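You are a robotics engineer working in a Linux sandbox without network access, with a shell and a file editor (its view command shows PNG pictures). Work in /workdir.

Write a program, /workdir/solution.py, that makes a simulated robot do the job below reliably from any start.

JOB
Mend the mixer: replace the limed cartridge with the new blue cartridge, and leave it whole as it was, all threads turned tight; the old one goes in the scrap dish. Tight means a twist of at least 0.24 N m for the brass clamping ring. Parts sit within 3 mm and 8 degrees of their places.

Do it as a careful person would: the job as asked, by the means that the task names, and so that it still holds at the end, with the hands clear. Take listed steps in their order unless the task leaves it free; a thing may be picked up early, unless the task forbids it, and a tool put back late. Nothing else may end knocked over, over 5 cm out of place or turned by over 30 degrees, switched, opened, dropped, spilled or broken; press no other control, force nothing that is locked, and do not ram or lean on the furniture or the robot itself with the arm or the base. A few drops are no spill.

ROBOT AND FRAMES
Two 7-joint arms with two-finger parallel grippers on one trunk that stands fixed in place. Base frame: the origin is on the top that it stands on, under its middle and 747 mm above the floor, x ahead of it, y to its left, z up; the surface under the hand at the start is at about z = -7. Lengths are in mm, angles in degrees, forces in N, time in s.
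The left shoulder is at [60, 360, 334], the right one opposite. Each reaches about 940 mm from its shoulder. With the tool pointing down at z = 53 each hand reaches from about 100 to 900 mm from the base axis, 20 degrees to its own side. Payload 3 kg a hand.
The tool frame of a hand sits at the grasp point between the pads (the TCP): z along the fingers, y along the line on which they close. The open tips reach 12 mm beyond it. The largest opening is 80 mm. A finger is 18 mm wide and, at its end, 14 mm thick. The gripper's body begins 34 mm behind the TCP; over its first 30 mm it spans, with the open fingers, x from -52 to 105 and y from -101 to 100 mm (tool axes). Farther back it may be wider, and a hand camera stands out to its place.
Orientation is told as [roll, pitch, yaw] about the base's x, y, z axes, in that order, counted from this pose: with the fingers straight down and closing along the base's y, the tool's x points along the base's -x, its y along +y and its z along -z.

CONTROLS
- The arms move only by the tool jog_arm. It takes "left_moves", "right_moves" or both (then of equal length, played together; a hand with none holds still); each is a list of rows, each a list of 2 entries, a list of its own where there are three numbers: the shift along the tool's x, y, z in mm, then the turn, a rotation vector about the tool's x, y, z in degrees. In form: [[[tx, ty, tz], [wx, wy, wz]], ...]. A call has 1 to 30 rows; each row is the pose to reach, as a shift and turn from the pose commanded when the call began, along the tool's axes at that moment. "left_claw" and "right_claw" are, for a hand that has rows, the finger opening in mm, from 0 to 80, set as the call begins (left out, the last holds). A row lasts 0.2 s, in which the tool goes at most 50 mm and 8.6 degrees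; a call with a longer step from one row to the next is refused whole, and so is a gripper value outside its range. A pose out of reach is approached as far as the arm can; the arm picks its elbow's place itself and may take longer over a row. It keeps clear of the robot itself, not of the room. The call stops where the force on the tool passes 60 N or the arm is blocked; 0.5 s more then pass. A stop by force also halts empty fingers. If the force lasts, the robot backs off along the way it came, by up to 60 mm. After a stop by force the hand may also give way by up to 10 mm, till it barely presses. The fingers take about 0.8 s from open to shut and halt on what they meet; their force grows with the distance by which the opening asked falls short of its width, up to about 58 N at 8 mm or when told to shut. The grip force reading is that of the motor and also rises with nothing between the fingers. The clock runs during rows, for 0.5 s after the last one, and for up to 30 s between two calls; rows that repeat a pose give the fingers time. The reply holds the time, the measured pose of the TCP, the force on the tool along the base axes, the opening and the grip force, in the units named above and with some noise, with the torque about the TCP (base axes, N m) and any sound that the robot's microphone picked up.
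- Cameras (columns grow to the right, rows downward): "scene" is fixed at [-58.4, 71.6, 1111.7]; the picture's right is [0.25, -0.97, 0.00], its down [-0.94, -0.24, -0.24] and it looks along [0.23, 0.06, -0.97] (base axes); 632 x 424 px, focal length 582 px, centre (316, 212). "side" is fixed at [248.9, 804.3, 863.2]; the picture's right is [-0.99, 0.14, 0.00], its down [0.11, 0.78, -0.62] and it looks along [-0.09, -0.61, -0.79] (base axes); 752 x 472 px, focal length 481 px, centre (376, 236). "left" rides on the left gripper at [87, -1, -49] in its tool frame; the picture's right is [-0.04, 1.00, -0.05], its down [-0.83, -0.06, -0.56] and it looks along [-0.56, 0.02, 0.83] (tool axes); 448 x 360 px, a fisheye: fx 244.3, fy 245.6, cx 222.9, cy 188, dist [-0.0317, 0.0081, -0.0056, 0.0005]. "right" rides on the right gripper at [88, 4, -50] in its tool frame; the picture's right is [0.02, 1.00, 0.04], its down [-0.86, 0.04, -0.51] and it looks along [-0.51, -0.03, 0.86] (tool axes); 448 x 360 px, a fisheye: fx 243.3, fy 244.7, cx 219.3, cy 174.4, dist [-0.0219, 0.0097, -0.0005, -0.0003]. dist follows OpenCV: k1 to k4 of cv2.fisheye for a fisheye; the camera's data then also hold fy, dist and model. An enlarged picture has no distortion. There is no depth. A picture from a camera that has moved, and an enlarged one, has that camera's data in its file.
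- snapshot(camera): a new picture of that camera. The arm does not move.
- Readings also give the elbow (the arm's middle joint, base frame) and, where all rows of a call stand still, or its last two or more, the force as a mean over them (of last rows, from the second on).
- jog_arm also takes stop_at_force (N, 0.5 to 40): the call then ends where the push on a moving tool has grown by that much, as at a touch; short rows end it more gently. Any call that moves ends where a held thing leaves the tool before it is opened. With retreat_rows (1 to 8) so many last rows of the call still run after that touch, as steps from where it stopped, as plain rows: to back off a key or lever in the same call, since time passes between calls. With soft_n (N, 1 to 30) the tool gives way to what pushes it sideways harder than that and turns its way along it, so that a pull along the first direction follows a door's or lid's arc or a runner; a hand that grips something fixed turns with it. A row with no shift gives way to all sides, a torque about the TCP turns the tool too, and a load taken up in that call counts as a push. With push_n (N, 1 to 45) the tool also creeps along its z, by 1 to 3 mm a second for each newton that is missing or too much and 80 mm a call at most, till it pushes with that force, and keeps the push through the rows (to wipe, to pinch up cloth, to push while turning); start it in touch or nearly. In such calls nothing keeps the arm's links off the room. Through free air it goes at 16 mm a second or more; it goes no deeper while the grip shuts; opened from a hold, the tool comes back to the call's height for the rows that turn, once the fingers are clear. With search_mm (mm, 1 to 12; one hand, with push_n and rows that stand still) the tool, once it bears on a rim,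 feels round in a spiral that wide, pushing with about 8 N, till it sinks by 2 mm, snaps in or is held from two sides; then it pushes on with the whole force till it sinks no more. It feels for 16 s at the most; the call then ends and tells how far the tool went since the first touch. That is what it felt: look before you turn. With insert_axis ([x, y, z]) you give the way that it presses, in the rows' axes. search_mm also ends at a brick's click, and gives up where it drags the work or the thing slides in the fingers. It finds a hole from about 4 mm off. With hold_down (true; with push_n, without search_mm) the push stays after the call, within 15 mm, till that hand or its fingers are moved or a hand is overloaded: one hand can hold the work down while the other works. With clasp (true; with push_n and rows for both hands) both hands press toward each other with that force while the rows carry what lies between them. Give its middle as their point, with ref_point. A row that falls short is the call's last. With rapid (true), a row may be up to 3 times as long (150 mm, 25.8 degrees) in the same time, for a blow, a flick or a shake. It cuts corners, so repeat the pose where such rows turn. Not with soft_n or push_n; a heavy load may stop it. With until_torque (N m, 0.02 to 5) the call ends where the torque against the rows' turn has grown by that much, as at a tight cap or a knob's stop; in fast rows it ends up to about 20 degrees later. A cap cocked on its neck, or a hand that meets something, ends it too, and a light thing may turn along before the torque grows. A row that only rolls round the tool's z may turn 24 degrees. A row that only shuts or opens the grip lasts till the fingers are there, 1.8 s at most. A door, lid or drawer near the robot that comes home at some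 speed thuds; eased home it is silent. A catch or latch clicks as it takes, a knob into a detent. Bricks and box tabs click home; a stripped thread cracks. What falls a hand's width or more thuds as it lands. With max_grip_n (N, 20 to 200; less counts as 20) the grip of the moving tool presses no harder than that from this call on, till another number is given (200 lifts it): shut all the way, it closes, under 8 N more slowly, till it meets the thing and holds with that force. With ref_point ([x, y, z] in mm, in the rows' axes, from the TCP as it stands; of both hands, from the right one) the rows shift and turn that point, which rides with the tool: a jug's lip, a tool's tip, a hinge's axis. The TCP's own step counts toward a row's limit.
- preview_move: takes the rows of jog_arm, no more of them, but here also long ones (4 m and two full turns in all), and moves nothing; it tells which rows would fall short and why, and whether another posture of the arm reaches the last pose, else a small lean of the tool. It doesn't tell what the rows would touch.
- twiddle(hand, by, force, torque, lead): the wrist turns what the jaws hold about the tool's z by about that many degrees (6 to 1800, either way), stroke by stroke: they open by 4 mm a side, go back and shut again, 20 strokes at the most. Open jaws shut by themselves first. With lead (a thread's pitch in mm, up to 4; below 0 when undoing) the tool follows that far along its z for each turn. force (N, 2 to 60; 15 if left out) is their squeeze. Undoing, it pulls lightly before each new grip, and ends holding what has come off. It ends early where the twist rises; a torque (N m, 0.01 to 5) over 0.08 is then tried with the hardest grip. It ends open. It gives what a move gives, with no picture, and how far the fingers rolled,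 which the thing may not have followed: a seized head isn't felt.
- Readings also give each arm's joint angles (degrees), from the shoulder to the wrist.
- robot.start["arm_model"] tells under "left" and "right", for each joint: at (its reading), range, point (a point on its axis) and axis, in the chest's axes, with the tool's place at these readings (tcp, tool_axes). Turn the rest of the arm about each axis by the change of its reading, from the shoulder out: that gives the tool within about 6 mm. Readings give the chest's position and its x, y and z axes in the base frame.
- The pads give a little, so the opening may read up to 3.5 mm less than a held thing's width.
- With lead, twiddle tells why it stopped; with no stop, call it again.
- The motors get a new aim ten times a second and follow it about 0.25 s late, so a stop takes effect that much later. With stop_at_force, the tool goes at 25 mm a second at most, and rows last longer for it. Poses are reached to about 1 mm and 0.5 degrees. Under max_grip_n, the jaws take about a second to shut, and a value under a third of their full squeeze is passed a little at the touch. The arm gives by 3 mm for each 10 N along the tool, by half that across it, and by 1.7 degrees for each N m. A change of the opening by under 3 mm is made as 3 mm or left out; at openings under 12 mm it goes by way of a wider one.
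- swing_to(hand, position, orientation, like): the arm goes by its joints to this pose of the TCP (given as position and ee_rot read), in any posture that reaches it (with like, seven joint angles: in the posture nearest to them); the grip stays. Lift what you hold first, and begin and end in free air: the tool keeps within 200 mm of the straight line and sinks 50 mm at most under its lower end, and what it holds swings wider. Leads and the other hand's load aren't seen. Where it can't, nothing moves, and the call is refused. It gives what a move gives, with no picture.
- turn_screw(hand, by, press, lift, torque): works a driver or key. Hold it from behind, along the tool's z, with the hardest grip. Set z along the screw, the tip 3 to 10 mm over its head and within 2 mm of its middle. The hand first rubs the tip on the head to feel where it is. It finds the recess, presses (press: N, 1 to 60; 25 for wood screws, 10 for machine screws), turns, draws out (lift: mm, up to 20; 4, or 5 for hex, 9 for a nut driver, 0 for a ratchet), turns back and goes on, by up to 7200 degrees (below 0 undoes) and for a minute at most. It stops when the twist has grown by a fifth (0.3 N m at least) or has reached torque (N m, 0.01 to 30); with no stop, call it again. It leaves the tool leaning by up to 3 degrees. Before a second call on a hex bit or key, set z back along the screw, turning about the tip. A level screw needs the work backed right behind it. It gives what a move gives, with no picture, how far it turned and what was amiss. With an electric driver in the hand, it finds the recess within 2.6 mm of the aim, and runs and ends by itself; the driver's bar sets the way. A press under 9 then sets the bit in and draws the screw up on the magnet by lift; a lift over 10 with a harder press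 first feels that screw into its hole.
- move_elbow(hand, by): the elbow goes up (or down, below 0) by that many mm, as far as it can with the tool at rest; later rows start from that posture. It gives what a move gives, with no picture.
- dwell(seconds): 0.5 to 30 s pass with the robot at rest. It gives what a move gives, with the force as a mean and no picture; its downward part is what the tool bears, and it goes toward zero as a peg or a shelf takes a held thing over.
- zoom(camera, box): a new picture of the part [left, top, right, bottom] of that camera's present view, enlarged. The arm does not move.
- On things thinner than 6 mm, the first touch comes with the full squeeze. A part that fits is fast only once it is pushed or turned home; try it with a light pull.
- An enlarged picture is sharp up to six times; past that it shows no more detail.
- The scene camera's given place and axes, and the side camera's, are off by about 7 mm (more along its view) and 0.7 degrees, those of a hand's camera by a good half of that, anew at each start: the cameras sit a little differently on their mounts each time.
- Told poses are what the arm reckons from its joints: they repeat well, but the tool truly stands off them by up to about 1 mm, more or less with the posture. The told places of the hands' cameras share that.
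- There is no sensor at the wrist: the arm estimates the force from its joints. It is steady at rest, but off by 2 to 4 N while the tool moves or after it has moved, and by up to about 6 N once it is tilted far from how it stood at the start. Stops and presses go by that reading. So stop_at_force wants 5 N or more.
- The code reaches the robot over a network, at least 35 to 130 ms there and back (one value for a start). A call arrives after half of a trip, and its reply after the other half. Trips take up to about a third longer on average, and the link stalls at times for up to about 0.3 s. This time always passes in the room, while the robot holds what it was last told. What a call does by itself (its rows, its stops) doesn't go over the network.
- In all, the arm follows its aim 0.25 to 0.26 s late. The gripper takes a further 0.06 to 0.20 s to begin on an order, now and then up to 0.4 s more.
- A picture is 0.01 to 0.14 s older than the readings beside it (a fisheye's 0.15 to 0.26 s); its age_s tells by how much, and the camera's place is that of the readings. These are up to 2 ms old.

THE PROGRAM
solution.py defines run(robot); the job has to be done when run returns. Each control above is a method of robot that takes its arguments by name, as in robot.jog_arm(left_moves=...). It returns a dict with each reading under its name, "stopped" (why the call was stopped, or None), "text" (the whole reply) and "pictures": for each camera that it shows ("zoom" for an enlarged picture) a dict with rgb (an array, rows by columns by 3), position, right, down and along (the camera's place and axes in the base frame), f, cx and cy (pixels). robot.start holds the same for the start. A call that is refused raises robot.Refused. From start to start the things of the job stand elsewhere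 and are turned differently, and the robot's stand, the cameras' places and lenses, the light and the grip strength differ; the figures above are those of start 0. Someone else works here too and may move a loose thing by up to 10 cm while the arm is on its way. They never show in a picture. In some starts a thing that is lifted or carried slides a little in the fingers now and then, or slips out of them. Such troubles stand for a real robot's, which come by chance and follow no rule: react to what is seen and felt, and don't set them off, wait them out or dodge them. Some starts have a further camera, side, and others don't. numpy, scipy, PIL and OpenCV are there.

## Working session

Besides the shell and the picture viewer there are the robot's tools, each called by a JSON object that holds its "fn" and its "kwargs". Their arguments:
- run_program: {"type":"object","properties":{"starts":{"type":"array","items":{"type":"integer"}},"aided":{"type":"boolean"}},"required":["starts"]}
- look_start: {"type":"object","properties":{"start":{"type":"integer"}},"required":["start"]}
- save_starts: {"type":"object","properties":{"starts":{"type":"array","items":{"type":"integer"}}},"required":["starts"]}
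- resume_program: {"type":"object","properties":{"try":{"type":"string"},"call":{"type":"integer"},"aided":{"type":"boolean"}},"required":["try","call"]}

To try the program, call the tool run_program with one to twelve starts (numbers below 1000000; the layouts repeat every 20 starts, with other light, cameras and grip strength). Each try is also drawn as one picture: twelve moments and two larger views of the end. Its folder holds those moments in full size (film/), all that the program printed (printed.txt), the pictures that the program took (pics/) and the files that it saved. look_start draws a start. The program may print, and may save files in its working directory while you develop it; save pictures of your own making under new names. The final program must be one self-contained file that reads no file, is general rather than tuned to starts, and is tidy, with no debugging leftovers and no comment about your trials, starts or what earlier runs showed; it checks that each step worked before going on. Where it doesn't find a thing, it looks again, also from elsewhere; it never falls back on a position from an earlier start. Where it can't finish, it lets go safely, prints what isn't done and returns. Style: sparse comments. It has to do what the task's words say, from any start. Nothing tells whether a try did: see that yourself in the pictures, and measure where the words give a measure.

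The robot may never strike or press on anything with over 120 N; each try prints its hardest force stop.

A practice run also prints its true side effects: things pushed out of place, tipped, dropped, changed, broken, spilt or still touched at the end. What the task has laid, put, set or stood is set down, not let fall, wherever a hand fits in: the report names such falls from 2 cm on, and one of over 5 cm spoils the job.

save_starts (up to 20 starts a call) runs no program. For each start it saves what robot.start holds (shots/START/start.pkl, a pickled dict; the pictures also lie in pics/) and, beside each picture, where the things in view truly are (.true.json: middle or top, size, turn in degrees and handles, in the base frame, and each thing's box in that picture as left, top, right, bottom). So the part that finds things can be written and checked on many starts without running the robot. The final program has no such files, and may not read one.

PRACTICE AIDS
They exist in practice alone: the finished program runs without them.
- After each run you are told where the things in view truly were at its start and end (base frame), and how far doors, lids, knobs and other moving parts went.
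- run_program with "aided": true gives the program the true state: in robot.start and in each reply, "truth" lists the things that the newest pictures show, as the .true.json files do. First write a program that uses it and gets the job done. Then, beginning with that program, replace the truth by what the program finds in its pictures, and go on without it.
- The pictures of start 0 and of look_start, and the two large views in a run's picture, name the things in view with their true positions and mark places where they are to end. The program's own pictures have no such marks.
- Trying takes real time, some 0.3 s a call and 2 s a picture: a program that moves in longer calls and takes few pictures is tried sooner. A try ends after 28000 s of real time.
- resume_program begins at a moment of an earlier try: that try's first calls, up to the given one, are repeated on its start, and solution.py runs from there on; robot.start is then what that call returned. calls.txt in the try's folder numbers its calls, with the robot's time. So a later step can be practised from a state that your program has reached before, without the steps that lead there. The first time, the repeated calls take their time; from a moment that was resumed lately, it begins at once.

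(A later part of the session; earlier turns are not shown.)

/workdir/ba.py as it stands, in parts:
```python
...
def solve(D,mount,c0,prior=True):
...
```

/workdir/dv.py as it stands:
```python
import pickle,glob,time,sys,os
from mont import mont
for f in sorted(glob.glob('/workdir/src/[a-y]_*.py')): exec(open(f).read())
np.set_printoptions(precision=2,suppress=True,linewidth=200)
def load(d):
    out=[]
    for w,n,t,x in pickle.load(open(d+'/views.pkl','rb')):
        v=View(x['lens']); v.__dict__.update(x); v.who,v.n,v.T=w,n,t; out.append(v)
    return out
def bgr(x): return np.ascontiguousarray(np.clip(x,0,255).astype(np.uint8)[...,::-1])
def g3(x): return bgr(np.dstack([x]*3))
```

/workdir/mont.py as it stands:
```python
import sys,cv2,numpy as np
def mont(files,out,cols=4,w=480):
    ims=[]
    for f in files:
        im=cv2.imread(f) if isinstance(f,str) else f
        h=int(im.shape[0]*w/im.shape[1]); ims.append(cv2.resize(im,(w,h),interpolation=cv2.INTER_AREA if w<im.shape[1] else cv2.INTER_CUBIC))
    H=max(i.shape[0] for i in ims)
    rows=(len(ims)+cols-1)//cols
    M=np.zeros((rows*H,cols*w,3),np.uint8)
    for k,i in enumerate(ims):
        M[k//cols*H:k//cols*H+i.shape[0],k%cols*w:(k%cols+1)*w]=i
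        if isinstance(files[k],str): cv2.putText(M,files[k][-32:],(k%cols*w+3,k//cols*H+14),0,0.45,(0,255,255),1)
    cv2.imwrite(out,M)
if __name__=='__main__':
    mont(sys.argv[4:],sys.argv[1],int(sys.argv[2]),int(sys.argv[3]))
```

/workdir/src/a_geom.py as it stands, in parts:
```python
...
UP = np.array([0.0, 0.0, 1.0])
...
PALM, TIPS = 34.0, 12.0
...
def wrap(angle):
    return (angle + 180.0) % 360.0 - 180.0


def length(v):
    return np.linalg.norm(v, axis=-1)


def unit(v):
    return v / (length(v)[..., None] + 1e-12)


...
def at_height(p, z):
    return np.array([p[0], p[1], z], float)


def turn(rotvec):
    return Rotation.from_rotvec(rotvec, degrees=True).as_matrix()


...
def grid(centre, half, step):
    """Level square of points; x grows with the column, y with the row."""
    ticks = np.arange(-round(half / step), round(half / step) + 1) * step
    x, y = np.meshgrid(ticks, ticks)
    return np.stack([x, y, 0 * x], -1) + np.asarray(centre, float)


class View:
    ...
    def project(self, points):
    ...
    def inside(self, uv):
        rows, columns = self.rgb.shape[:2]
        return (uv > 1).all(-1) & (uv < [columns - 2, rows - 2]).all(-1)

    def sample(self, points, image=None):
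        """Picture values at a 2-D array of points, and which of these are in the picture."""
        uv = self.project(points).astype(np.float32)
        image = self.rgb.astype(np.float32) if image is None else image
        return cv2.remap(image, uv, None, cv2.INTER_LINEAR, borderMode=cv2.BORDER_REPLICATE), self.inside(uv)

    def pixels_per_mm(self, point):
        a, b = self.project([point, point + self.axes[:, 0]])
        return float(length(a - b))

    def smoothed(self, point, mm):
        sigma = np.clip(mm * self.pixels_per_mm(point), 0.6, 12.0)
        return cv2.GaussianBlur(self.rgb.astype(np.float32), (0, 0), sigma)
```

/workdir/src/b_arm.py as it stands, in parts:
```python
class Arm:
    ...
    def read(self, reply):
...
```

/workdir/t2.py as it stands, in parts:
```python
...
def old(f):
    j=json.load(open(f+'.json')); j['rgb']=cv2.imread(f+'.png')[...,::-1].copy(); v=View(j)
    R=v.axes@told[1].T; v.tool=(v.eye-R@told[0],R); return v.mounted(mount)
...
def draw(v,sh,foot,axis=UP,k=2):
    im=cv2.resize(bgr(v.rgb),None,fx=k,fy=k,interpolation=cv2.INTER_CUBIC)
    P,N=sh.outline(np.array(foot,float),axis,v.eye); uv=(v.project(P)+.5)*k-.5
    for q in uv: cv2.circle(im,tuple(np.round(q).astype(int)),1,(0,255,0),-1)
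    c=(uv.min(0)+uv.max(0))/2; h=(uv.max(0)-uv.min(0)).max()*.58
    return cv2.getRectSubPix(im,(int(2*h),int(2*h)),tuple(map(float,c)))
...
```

View /tmp/m.png

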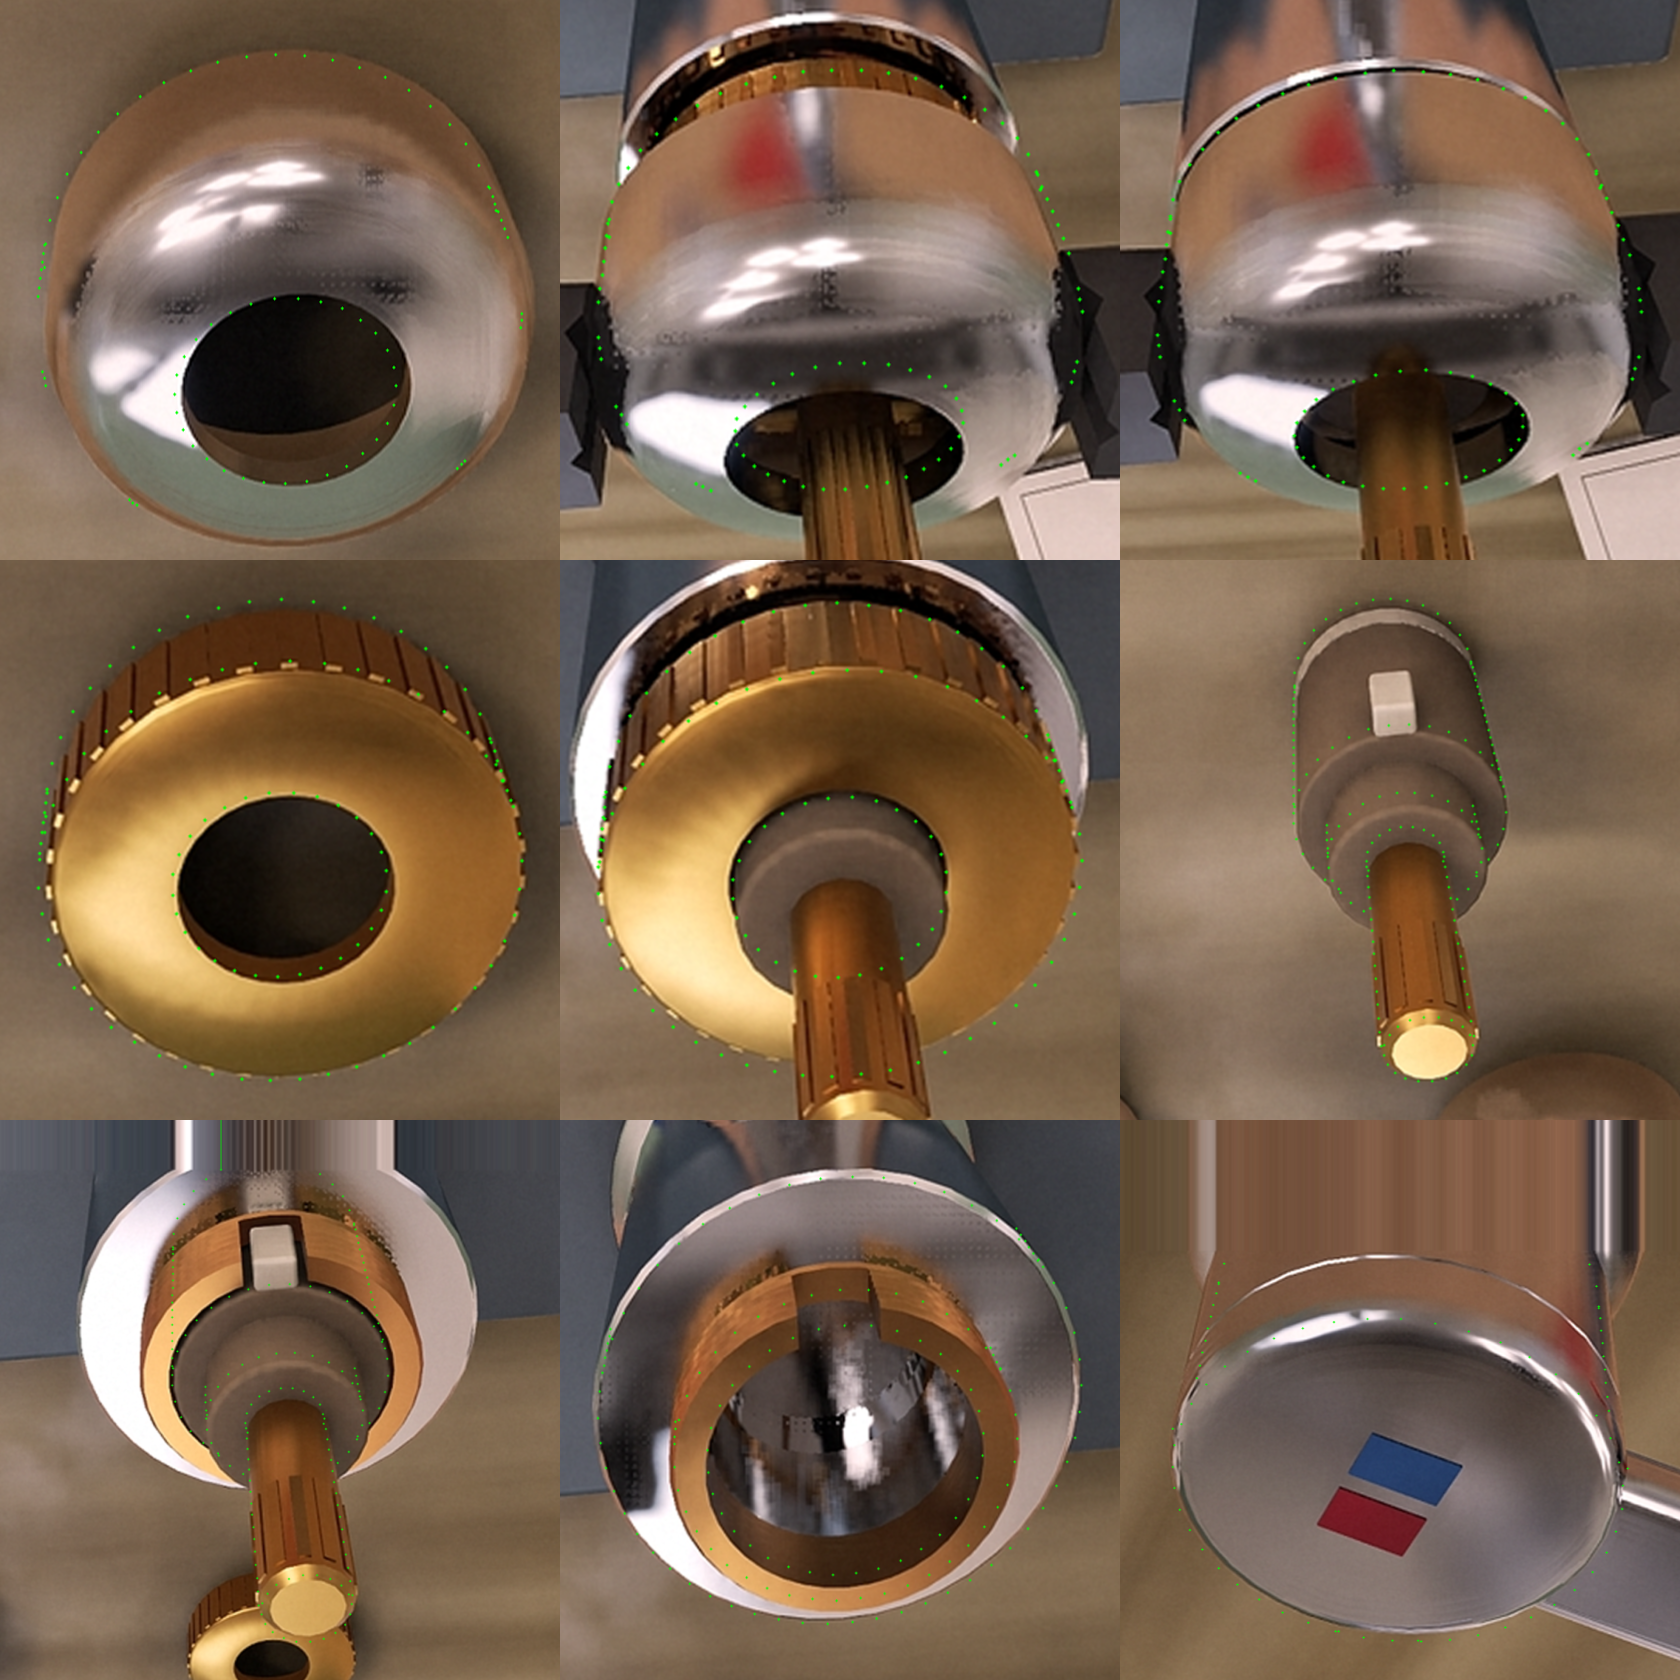

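```bash
cd /workdir && cat > src/d_shapes.py <<'E'

class Shape:
    """A turned part: its outer profile from the foot up and the circles that show as edges, as (radius, height)."""

    def __init__(self, profile, rims):
        self.profile, self.rims = np.array(profile, float), np.array(rims, float)
        self.radius, self.height = self.profile.max(0)

    def scaled(self, scale):
        return Shape(self.profile * scale, self.rims * scale)

    def outline(self, foot, axis, eye):
        """Points on the edges that are seen from eye, and the direction across the edge at each."""
        eye_h = (eye - foot) @ axis
        eye_r = length(eye - foot - eye_h * axis)
        front = unit(eye - foot - eye_h * axis)
        local_eye = np.array([eye_r, 0.0, eye_h])
        points, normals = [], []

        def add_circle(r, h, faces=None):
            angle = np.linspace(0, 2 * np.pi, int(14 + 1.6 * r), endpoint=False)
            if faces is not None:
                facing = [out * (eye_r * np.cos(angle) - r) + up * (eye_h - h) for up, out in faces]
                angle = angle[facing[0] * facing[1] < 0]
            radial = np.column_stack([np.cos(angle), np.sin(angle), 0 * angle])
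            points.append(r * radial + h * UP)
            normals.append(unit(np.cross(np.cross(UP, radial), local_eye - points[-1])))

        slopes = unit(np.diff(self.profile, axis=0)) * [-1, 1]
        for r, h in self.rims:
            add_circle(r, h)
        for k, (r, h) in enumerate(self.profile[1:-1]):
            if length(self.rims - (r, h)).min() > 1:
                add_circle(r, h, slopes[k:k + 2])
        for a, b, (up, out) in zip(self.profile, self.profile[1:], slopes):
            cos = (out * a[0] - up * (eye_h - a[1])) / (out * eye_r + 1e-9)
            if abs(cos) < 1:
                count = int(np.ceil(length(b - a) / 2.5))
                r, h = (a + (np.arange(count)[:, None] + 0.5) / count * (b - a)).T
                for sin in np.sqrt(1 - cos ** 2) * np.array([1, -1]):
                    points.append(np.column_stack([r * cos, r * sin, h]))
                    normals.append(np.tile([out * cos, out * sin, up], (count, 1)))
        points, normals = np.vstack(points), np.vstack(normals)
        rays = points[:, None] + unit(local_eye - points)[:, None] * np.geomspace(1, 80, 24)[:, None]
        wall = np.interp(rays[..., 2], self.profile[:, 1], self.profile[:, 0], left=0, right=0)
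        seen = (length(rays[..., :2]) > wall - 0.25).all(1)
        frame = np.array([front, np.cross(axis, front), axis])
        return foot + points[seen] @ frame, normals[seen] @ frame


HUB = Shape([(20, 0), (20, 25.2), (19.4, 26.2), (18, 26.6)], [(20, 0), (20, 20), (19.6, 25.9)])
SHROUD = Shape([(25.3, 0), (25.3, 12), (24.5, 16.3), (22.5, 20), (19, 22.8), (15, 24), (11.2, 24.3)],
               [(25.3, 0), (11.2, 24.3)])
RING = Shape([(21.5, 0), (21.5, 13.3)], [(21.5, 0), (21.3, 13.3), (9.7, 13.3)])
CARTRIDGE = Shape([(13, 0), (13, 37), (9, 37.1), (9, 45.5), (4.5, 45.6), (4.5, 75.6), (3.4, 76.6)],
                  [(13, 0), (13, 4), (13, 37), (9, 45.5), (4.5, 45.7), (3.4, 76.6)])
NECK = Shape([(25.3, -14), (25.3, 0), (17, 0.1), (17, 9.5)], [(25.3, 0), (17, 9.5), (13.7, 9.5)])


def edge_maps(view, point, slack):
    """For eight directions, how clear an edge lies across that direction within slack mm of each pixel."""
    scale = view.pixels_per_mm(point)
    image = np.sqrt(view.smoothed(point, 0.3))
    gain = max(0.3 * scale, 0.8) / 8
    gx, gy = (cv2.Sobel(image, cv2.CV_32F, *order) * gain for order in ((1, 0), (0, 1)))
    slope = np.array([length(gx * np.cos(a) + gy * np.sin(a)) for a in np.arange(8) * np.pi / 8], np.float32)
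    edge = np.maximum(slope - 1.5 * np.roll(slope, 4, 0), 0)
    edge /= edge + 0.2
    size = max(1, round(slack * scale))
    disc = cv2.getStructuringElement(cv2.MORPH_ELLIPSE, (size | 1, size | 1))
    near = np.array([cv2.GaussianBlur(cv2.dilate(e, disc), (0, 0), size / 3) for e in edge])
    return near - 0.5 * np.array([cv2.blur(e, (6 * size + 9, 6 * size + 9)) for e in near])


def match(view, maps, shape, feet, axis):
    """How well the picture's edges bear out the shape at each of some feet that lie near each other."""
    middle = feet.mean(0)
    points, normals = shape.outline(middle, axis, view.eye)
    along = view.project(points + 0.1 * np.cross(normals, unit(points - view.eye))) - view.project(points)
    bins = np.round(np.arctan2(along[:, 0], -along[:, 1]) * 8 / np.pi).astype(int) % 8
    uv = view.project(points + (feet - middle)[:, None])
    seen = view.inside(uv)
    u, v = np.moveaxis(np.round(uv * seen[..., None]).astype(int), -1, 0)
    return (maps[bins, v, u] * seen).mean(1)


def refine(views, shape, foot, axis, shifts, tilts=(), reach=3.0):
    """Pull the outline onto the pictures' edges; shifts and tilts are the likely errors of the pose, as vectors.

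    Returns foot, axis and the share of the outline that lies on an edge.
    """
    shifts, tilts = np.reshape(shifts, (-1, 3)), np.radians(np.reshape(tilts, (-1, 3)))
    images = [np.sqrt(view.smoothed(foot, 0.2)) for view in views]
    middle = foot + axis * shape.height / 2
    x = np.zeros(len(shifts) + len(tilts))
    for span in np.geomspace(reach, 1.0, 6):
        jacobian, offset, weight = [], [], []
        ticks = np.linspace(-1.5 * span, 1.5 * span, 41)
        for view, image in zip(views, images):
            points, normals = shape.outline(middle - axis * shape.height / 2, axis, view.eye)
            seen = view.inside(view.project(points)) & ~view.behind_hand(points)
            points, normals = points[seen], normals[seen]
            if len(points) < 12:
                continue
            lines = points[:, None] + normals[:, None] * ticks[:, None]
            gap = normals[:, None] * max(0.35, 1.2 / view.pixels_per_mm(foot))
            aside = 0.6 * np.cross(normals, unit(points - view.eye))[:, None]
            step = length(sum(view.sample(lines + k * aside + gap, image)[0] - view.sample(lines + k * aside - gap, image)[0]
                              for k in (-1, 0, 1))) / 3
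            peak = np.pad((step[:, 1:-1] > step[:, 2:]) & (step[:, 1:-1] >= step[:, :-2]), ((0, 0), (1, 1)))
            clear = peak * step ** 2 / (step ** 2 + 0.3 ** 2 + 0.15 * step.max(1, keepdims=True) ** 2)
            best = (clear * np.exp(-0.5 * (ticks / span) ** 2)).argmax(1)
            offset.append(ticks[best])
            weight.append(clear[np.arange(len(best)), best])
            jacobian.append(np.hstack([normals @ shifts.T, np.cross(points - middle, normals) @ tilts.T]))
        if not offset:
            return foot, axis, 0.0
        jacobian, offset, weight = np.vstack(jacobian), np.concatenate(offset), np.concatenate(weight)
        change = np.zeros(len(x))
        for _ in range(4):
            trust = 6.0 * weight / (1 + ((offset - jacobian @ change) / (0.35 * span)) ** 2) ** 2
            change = np.linalg.solve(jacobian.T * trust @ jacobian + np.eye(len(x)), jacobian.T @ (trust * offset) - x)
        x += change
        middle = middle + change[:len(shifts)] @ shifts
        axis = turn(np.degrees(change[len(shifts):] @ tilts)) @ axis
    support = np.mean(weight * np.exp(-0.5 * ((offset - jacobian @ change) / 0.3) ** 2))
    return middle - axis * shape.height / 2, axis, float(support)

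E
python3 - <<'E'
s=open('/workdir/src/a_geom.py').read()
s=s.replace('''    def sample(self''','''    def behind_hand(self, points):
        if self.tool is None:
            return np.zeros(points.shape[:-1], bool)
        p, R = self.tool
        eye, local = (self.eye - p) @ R, (points - p) @ R
        hidden = False
        for x in (32.0, 10.0, 0.0, -10.0):
            crossing = eye + (local - eye) * (eye[0] - x) / np.maximum(eye[0] - local[..., :1], 1e-3)
            out, z = np.abs(crossing[..., 1]) - self.opening / 2, crossing[..., 2]
            finger = (x < 20) & (z < TIPS + 1) & (out > -0.3) & (out < 20 - z / 2)
            hidden = hidden | (local[..., 0] < x) & (finger | (z < -PALM))
        return hidden

    def sample(self''')
open('/workdir/src/a_geom.py','w').write(s)
E
cat > t3.py <<'E'
from t2 import *
ims=[]
for f,sh,ft in L:
    v=old('runs/'+f+'_zoom'); ft=np.array(ft,float); t=time.time()
    M=edge_maps(v,ft,3); feet=grid(ft+[1,1,0],30,3).reshape(-1,3); sc=match(v,M,sh,feet,UP); b=feet[sc.argmax()]
    far=length(feet-b)>9; t1=time.time()-t
    f2,ax,sup=refine([v],sh,b,UP,np.diag([5,5,1.]))
    f3,ax,sup3=refine([v],sh,feet[far][sc[far].argmax()],UP,np.diag([5,5,1.]))
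    print(f,b-ft,sc.max().round(2),sc[far].max().round(2),f2-ft,round(sup,2),round(sup3,2),'%.2f %.2f'%(t1,time.time()-t))
    ims.append(draw(v,sh,f2))
mont(ims,'/tmp/m.png',4,450)
E
python3 t3.py
```

```text
Traceback (most recent call last):
  File "/workdir/t3.py", line 7, in <module>
    f2,ax,sup=refine([v],sh,b,UP,np.diag([5,5,1.]))
              ~~~~~~^^^^^^^^^^^^^^^^^^^^^^^^^^^^^^^
  File "<string>", line 101, in refine
  File "<string>", line 108, in behind_hand
TypeError: unsupported operand type(s) for /: 'NoneType' and 'int'
```

```bash
cd /workdir && sed -i 's/j\[.rgb.\]=cv2.imread(f+..png.)\[...,::-1\].copy(); v=View(j)/&; v.opening=50.5/' t2.py && python3 t3.py
```

```text
018_start16/pics/041 [1. 1. 0.] 0.51 0.29 [-1.    0.86  1.41] 0.7 0.27 0.10 0.15
017_start16/pics/032 [4. 1. 0.] 0.43 0.36 [ 0.04 -0.83  2.92] 0.57 0.34 0.06 0.11
027_start16/pics/286 [1. 1. 0.] 0.53 0.34 [-0.23  0.2   0.54] 0.51 0.27 0.06 0.11
024_start16/pics/148 [1. 1. 0.] 0.6 0.27 [ 0.71  0.74 -0.62] 0.65 0.25 0.07 0.11
018_start16/pics/046 [1. 1. 0.] 0.51 0.39 [-0.57 -0.16 -0.55] 0.58 0.3 0.07 0.11
025_start16/pics/182 [1. 1. 0.] 0.57 0.3 [ 2.03  0.53 -1.5 ] 0.6 0.25 0.07 0.13
024_start16/pics/153 [1. 1. 0.] 0.49 0.33 [ 0.3   0.25 -0.2 ] 0.43 0.35 0.08 0.15
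025_start16/pics/188 [1. 1. 0.] 0.52 0.36 [-0.14 -0.38 -0.2 ] 0.57 0.25 0.08 0.13
```

View /tmp/m.png

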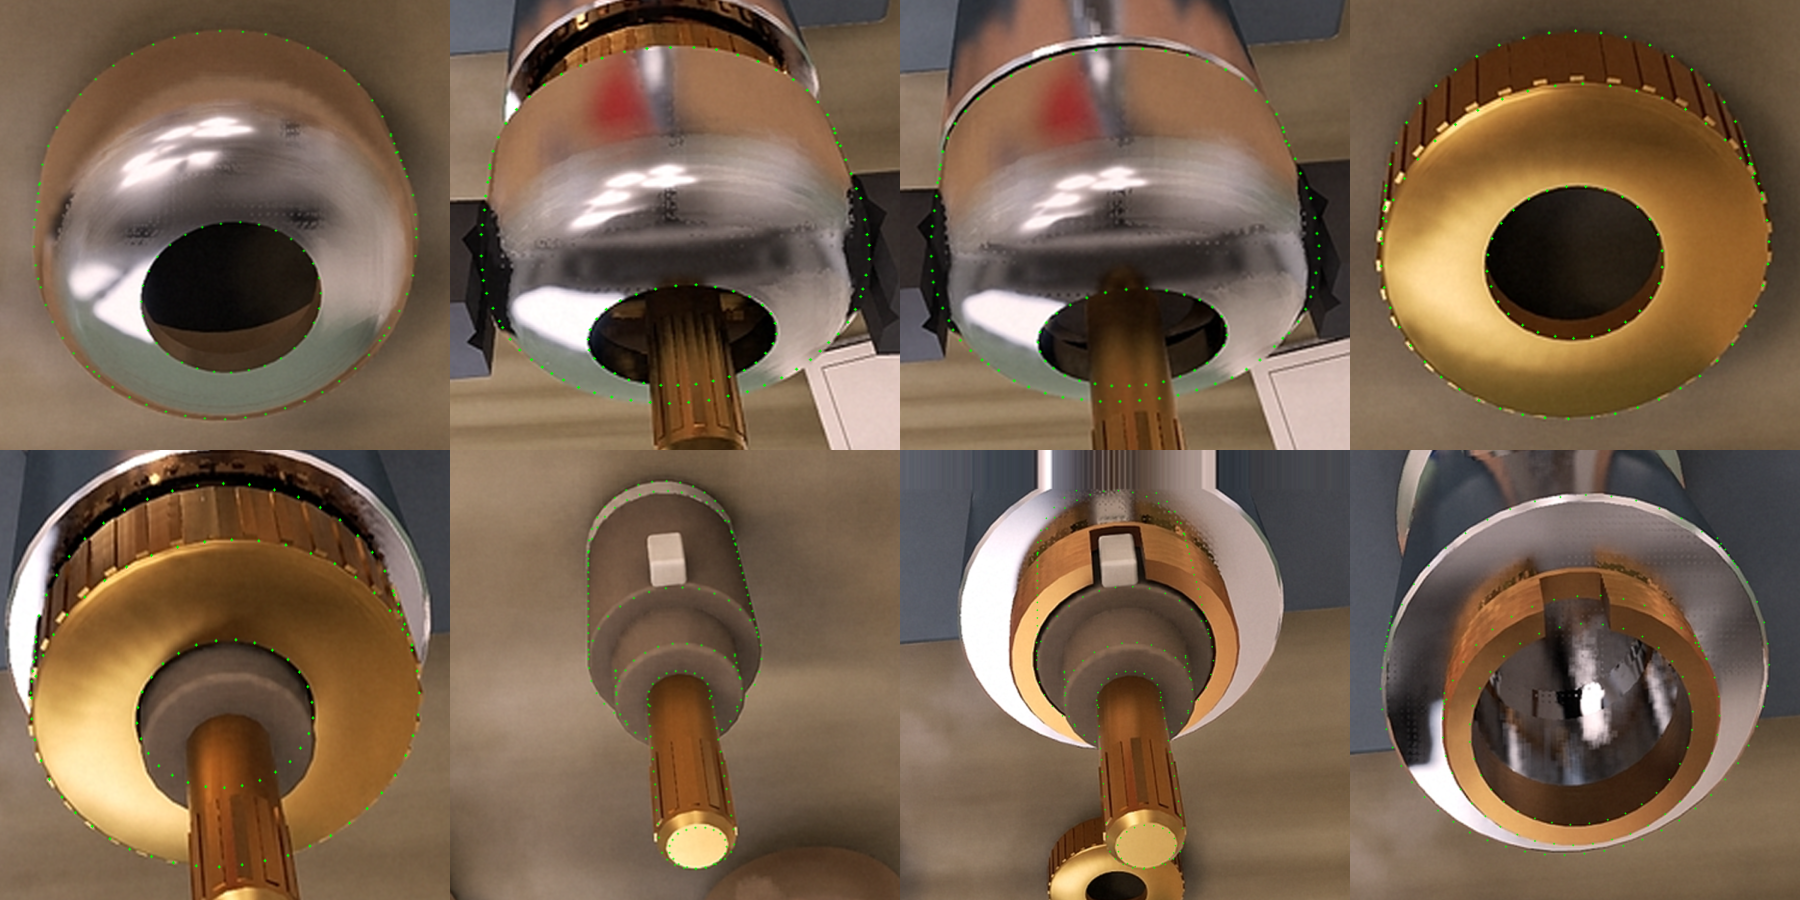

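```bash
cd /workdir && cat > src/e_bench.py <<'E'

def tints(view, points, blur):
    """Red and blue against green, as logarithms, and which of the points are in sight."""
    rgb, seen = view.sample(points, view.smoothed(points.mean((0, 1)), blur))
    logs = np.log(rgb + 5.0)
    return logs[..., ::2] - logs[..., 1:2], seen & ~view.behind_hand(points)


def wood_tint(view, level):
    tint, seen = tints(view, grid((320, -30, level), 230, 6), 2)
    return np.median(tint[seen], 0)


def find_blue(views, level):
    """Places of small blue things on the table, the likeliest first."""
    points = grid((300, 0, level + 25), 420, 3)
    votes, counts = 0.0, 0.5
    for view in views:
        tint, seen = tints(view, points, 2)
        blue = np.maximum(tint[..., 1] - tint[..., 0], 0).astype(np.float32)
        spot = cv2.morphologyEx(cv2.blur(blue, (7, 7)), cv2.MORPH_TOPHAT, np.ones((17, 17)))
        votes, counts = votes + cv2.blur(spot, (3, 3)) * seen, counts + seen
    votes /= counts
    places = []
    while len(places) < 4 and votes.max() > 0.1:
        places.append(at_height(points[np.unravel_index(votes.argmax(), votes.shape)], level))
        votes[length(points - places[-1]) < 60] = 0
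    return places


def find_dish(view, level):
    """Middle of the red dish, or None."""
    points = grid((300, 0, level + 18), 450, 3)
    tint, seen = tints(view, points, 2)
    red = seen & (tint[..., 0] > wood_tint(view, level)[0] + 0.35) & (tint[..., 1] > -0.3 * tint[..., 0] - 0.1)
    red = cv2.morphologyEx(red.astype(np.uint8), cv2.MORPH_OPEN, np.ones((3, 3)))
    for contour in sorted(cv2.findContours(red, cv2.RETR_EXTERNAL, cv2.CHAIN_APPROX_SIMPLE)[0], key=cv2.contourArea)[::-1]:
        middle, sides, _ = cv2.minAreaRect(contour)
        short, long = 3 * np.sort(sides)
        if 80 < short < 120 and 105 < long < 155 and 9 * cv2.contourArea(contour) > 0.7 * short * long:
            return at_height(points[0, 0, :2] + 3 * np.array(middle), level)
    return None


def find_lug(views, foot, axes, scale):
    """Angle of a cartridge's white lug about its axis, from axes' x, and how clearly it shows."""
    angles = np.radians(np.arange(360.0))[:, None]
    radial = np.cos(angles) * axes[:, 0] + np.sin(angles) * axes[:, 1]
    aside = np.cross(axes[:, 2], radial)
    total, weights = 0.0, 0.05
    for view in views:
        white = np.log(view.smoothed(foot, 0.3).min(-1) + 20)

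        def patch(out, across):
            spots = [foot + scale * (r * radial + a * aside + h * axes[:, 2]) for r in out for a in across for h in (31, 33, 35)]
            return view.sample(np.stack(spots, 1), white)[0].mean(1)

        contrast = patch((14, 15.3), (-1.8, -0.9, 0, 0.9, 1.8)) - patch((13.5,), (-4.5, -3.5, 3.5, 4.5))
        facing = np.maximum(radial @ unit(view.eye - foot), 0) ** 2
        total, weights = total + facing * contrast, weights + facing
    score = total / weights
    near = wrap(np.arange(360.0) - score.argmax())
    crest = np.maximum(score - 0.6 * score.max(), 0) * (np.abs(near) < 15) + 1e-9
    return score.argmax() + crest @ near / crest.sum(), score.max()


class Bench:
    """Where the table top is bare."""
    CELL = 5.0

    def __init__(self, views, level):
        self.points = grid((300, 0, level), 500, self.CELL)
        bare = False
        for view in views:
            tint, seen = tints(view, self.points, 3)
            bare = bare | seen & (length(tint - wood_tint(view, level)) < 0.11)
        taken = cv2.morphologyEx((~bare).astype(np.uint8), cv2.MORPH_OPEN, np.ones((3, 3)))
        self.taken = cv2.morphologyEx(taken, cv2.MORPH_CLOSE, np.ones((5, 5))) > 0

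    def distance_to(self, cells):
        return self.CELL * cv2.distanceTransform((~cells).astype(np.uint8), cv2.DIST_L2, 5)

    def distance_from(self, place):
        return length((self.points - place)[..., :2])

    def forget(self, place, radius):
        self.taken &= self.distance_from(place) > radius

    def obstacles(self):
        """Points on what stands about, taken to be the taller the wider it is."""
        height = np.minimum(30 + 3 * self.distance_to(~self.taken), 300)
        tops = self.points + height[..., None] * UP
        return tops[::3, ::3][self.taken[::3, ::3]]

E
cat > t4.py <<'E'
from dv import *
ims=[]
for d in sorted(glob.glob('runs/032_*')):
    V=load(d); T=V[-1].T; tz=T['blue cartridge']['foot_top_z'][0]
    b=Bench([V[0],V[2],V[4]],tz); ims.append(g3(b.taken*255))
    print(d,[(p-T['blue cartridge']['centre'])[:2] for p in find_blue([V[2],V[4]],tz)],[None if x is None else (x-T['scrap dish']['top'])[:2] for x in [find_dish(v,tz) for v in (V[0],V[2],V[4])]])
mont(ims,'/tmp/m.png',5,300)
E
python3 t4.py
```

```text
runs/032_start20 [array([-3., -5.]), array([-24., -56.]), array([-324., -191.]), array([-321., -122.])] [array([-6.07, -2.58]), array([-5.38, -1.42]), None]
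runs/032_start21 [array([-1., -3.])] [array([  3.23, -12.54]), array([2.1, 2.5]), None]
runs/032_start22 [array([3., 6.]), array([  39., -459.]), array([  -3., -408.]), array([ 33., 159.])] [array([-3.54, 10.84]), array([0.36, 5.09]), array([-2.87,  5.59])]
runs/032_start23 [array([-3., -9.]), array([ -9., 135.]), array([-399.,    6.]), array([-18.,  54.])] [array([ 1.15, -6.02]), array([-3.23, -4.88]), None]
runs/032_start24 [array([-13.,  -9.])] [array([-5.35, -4.91]), array([-14.14,  -4.75]), array([-12.08,  -9.48])]
runs/032_start25 [array([3., 4.])] [array([  4.25, -19.25]), array([ 1.7, -2.6]), array([ 1.4, -0.2])]
runs/032_start26 [array([3., 1.]), array([-219.,  -59.])] [array([-4.34,  6.02]), array([1.63, 0.85]), array([2.06, 5.46])]
runs/032_start27 [array([  2., -14.])] [array([-1.7 , -3.31]), array([ -3.26, -10.53]), array([ 7.15, -4.32])]
runs/032_start28 [array([ -2., -13.]), array([-53.,  44.]), array([-104.,   65.])] [array([10.17, -2.56]), array([  1.75, -11.75]), array([ 2.76, -9.97])]
runs/032_start29 [array([-6., -9.]), array([ -96., -138.]), array([216.,  66.]), array([-54., -96.])] [array([ 8.26, 10.44]), array([-4.08, -3.63]), None]
```

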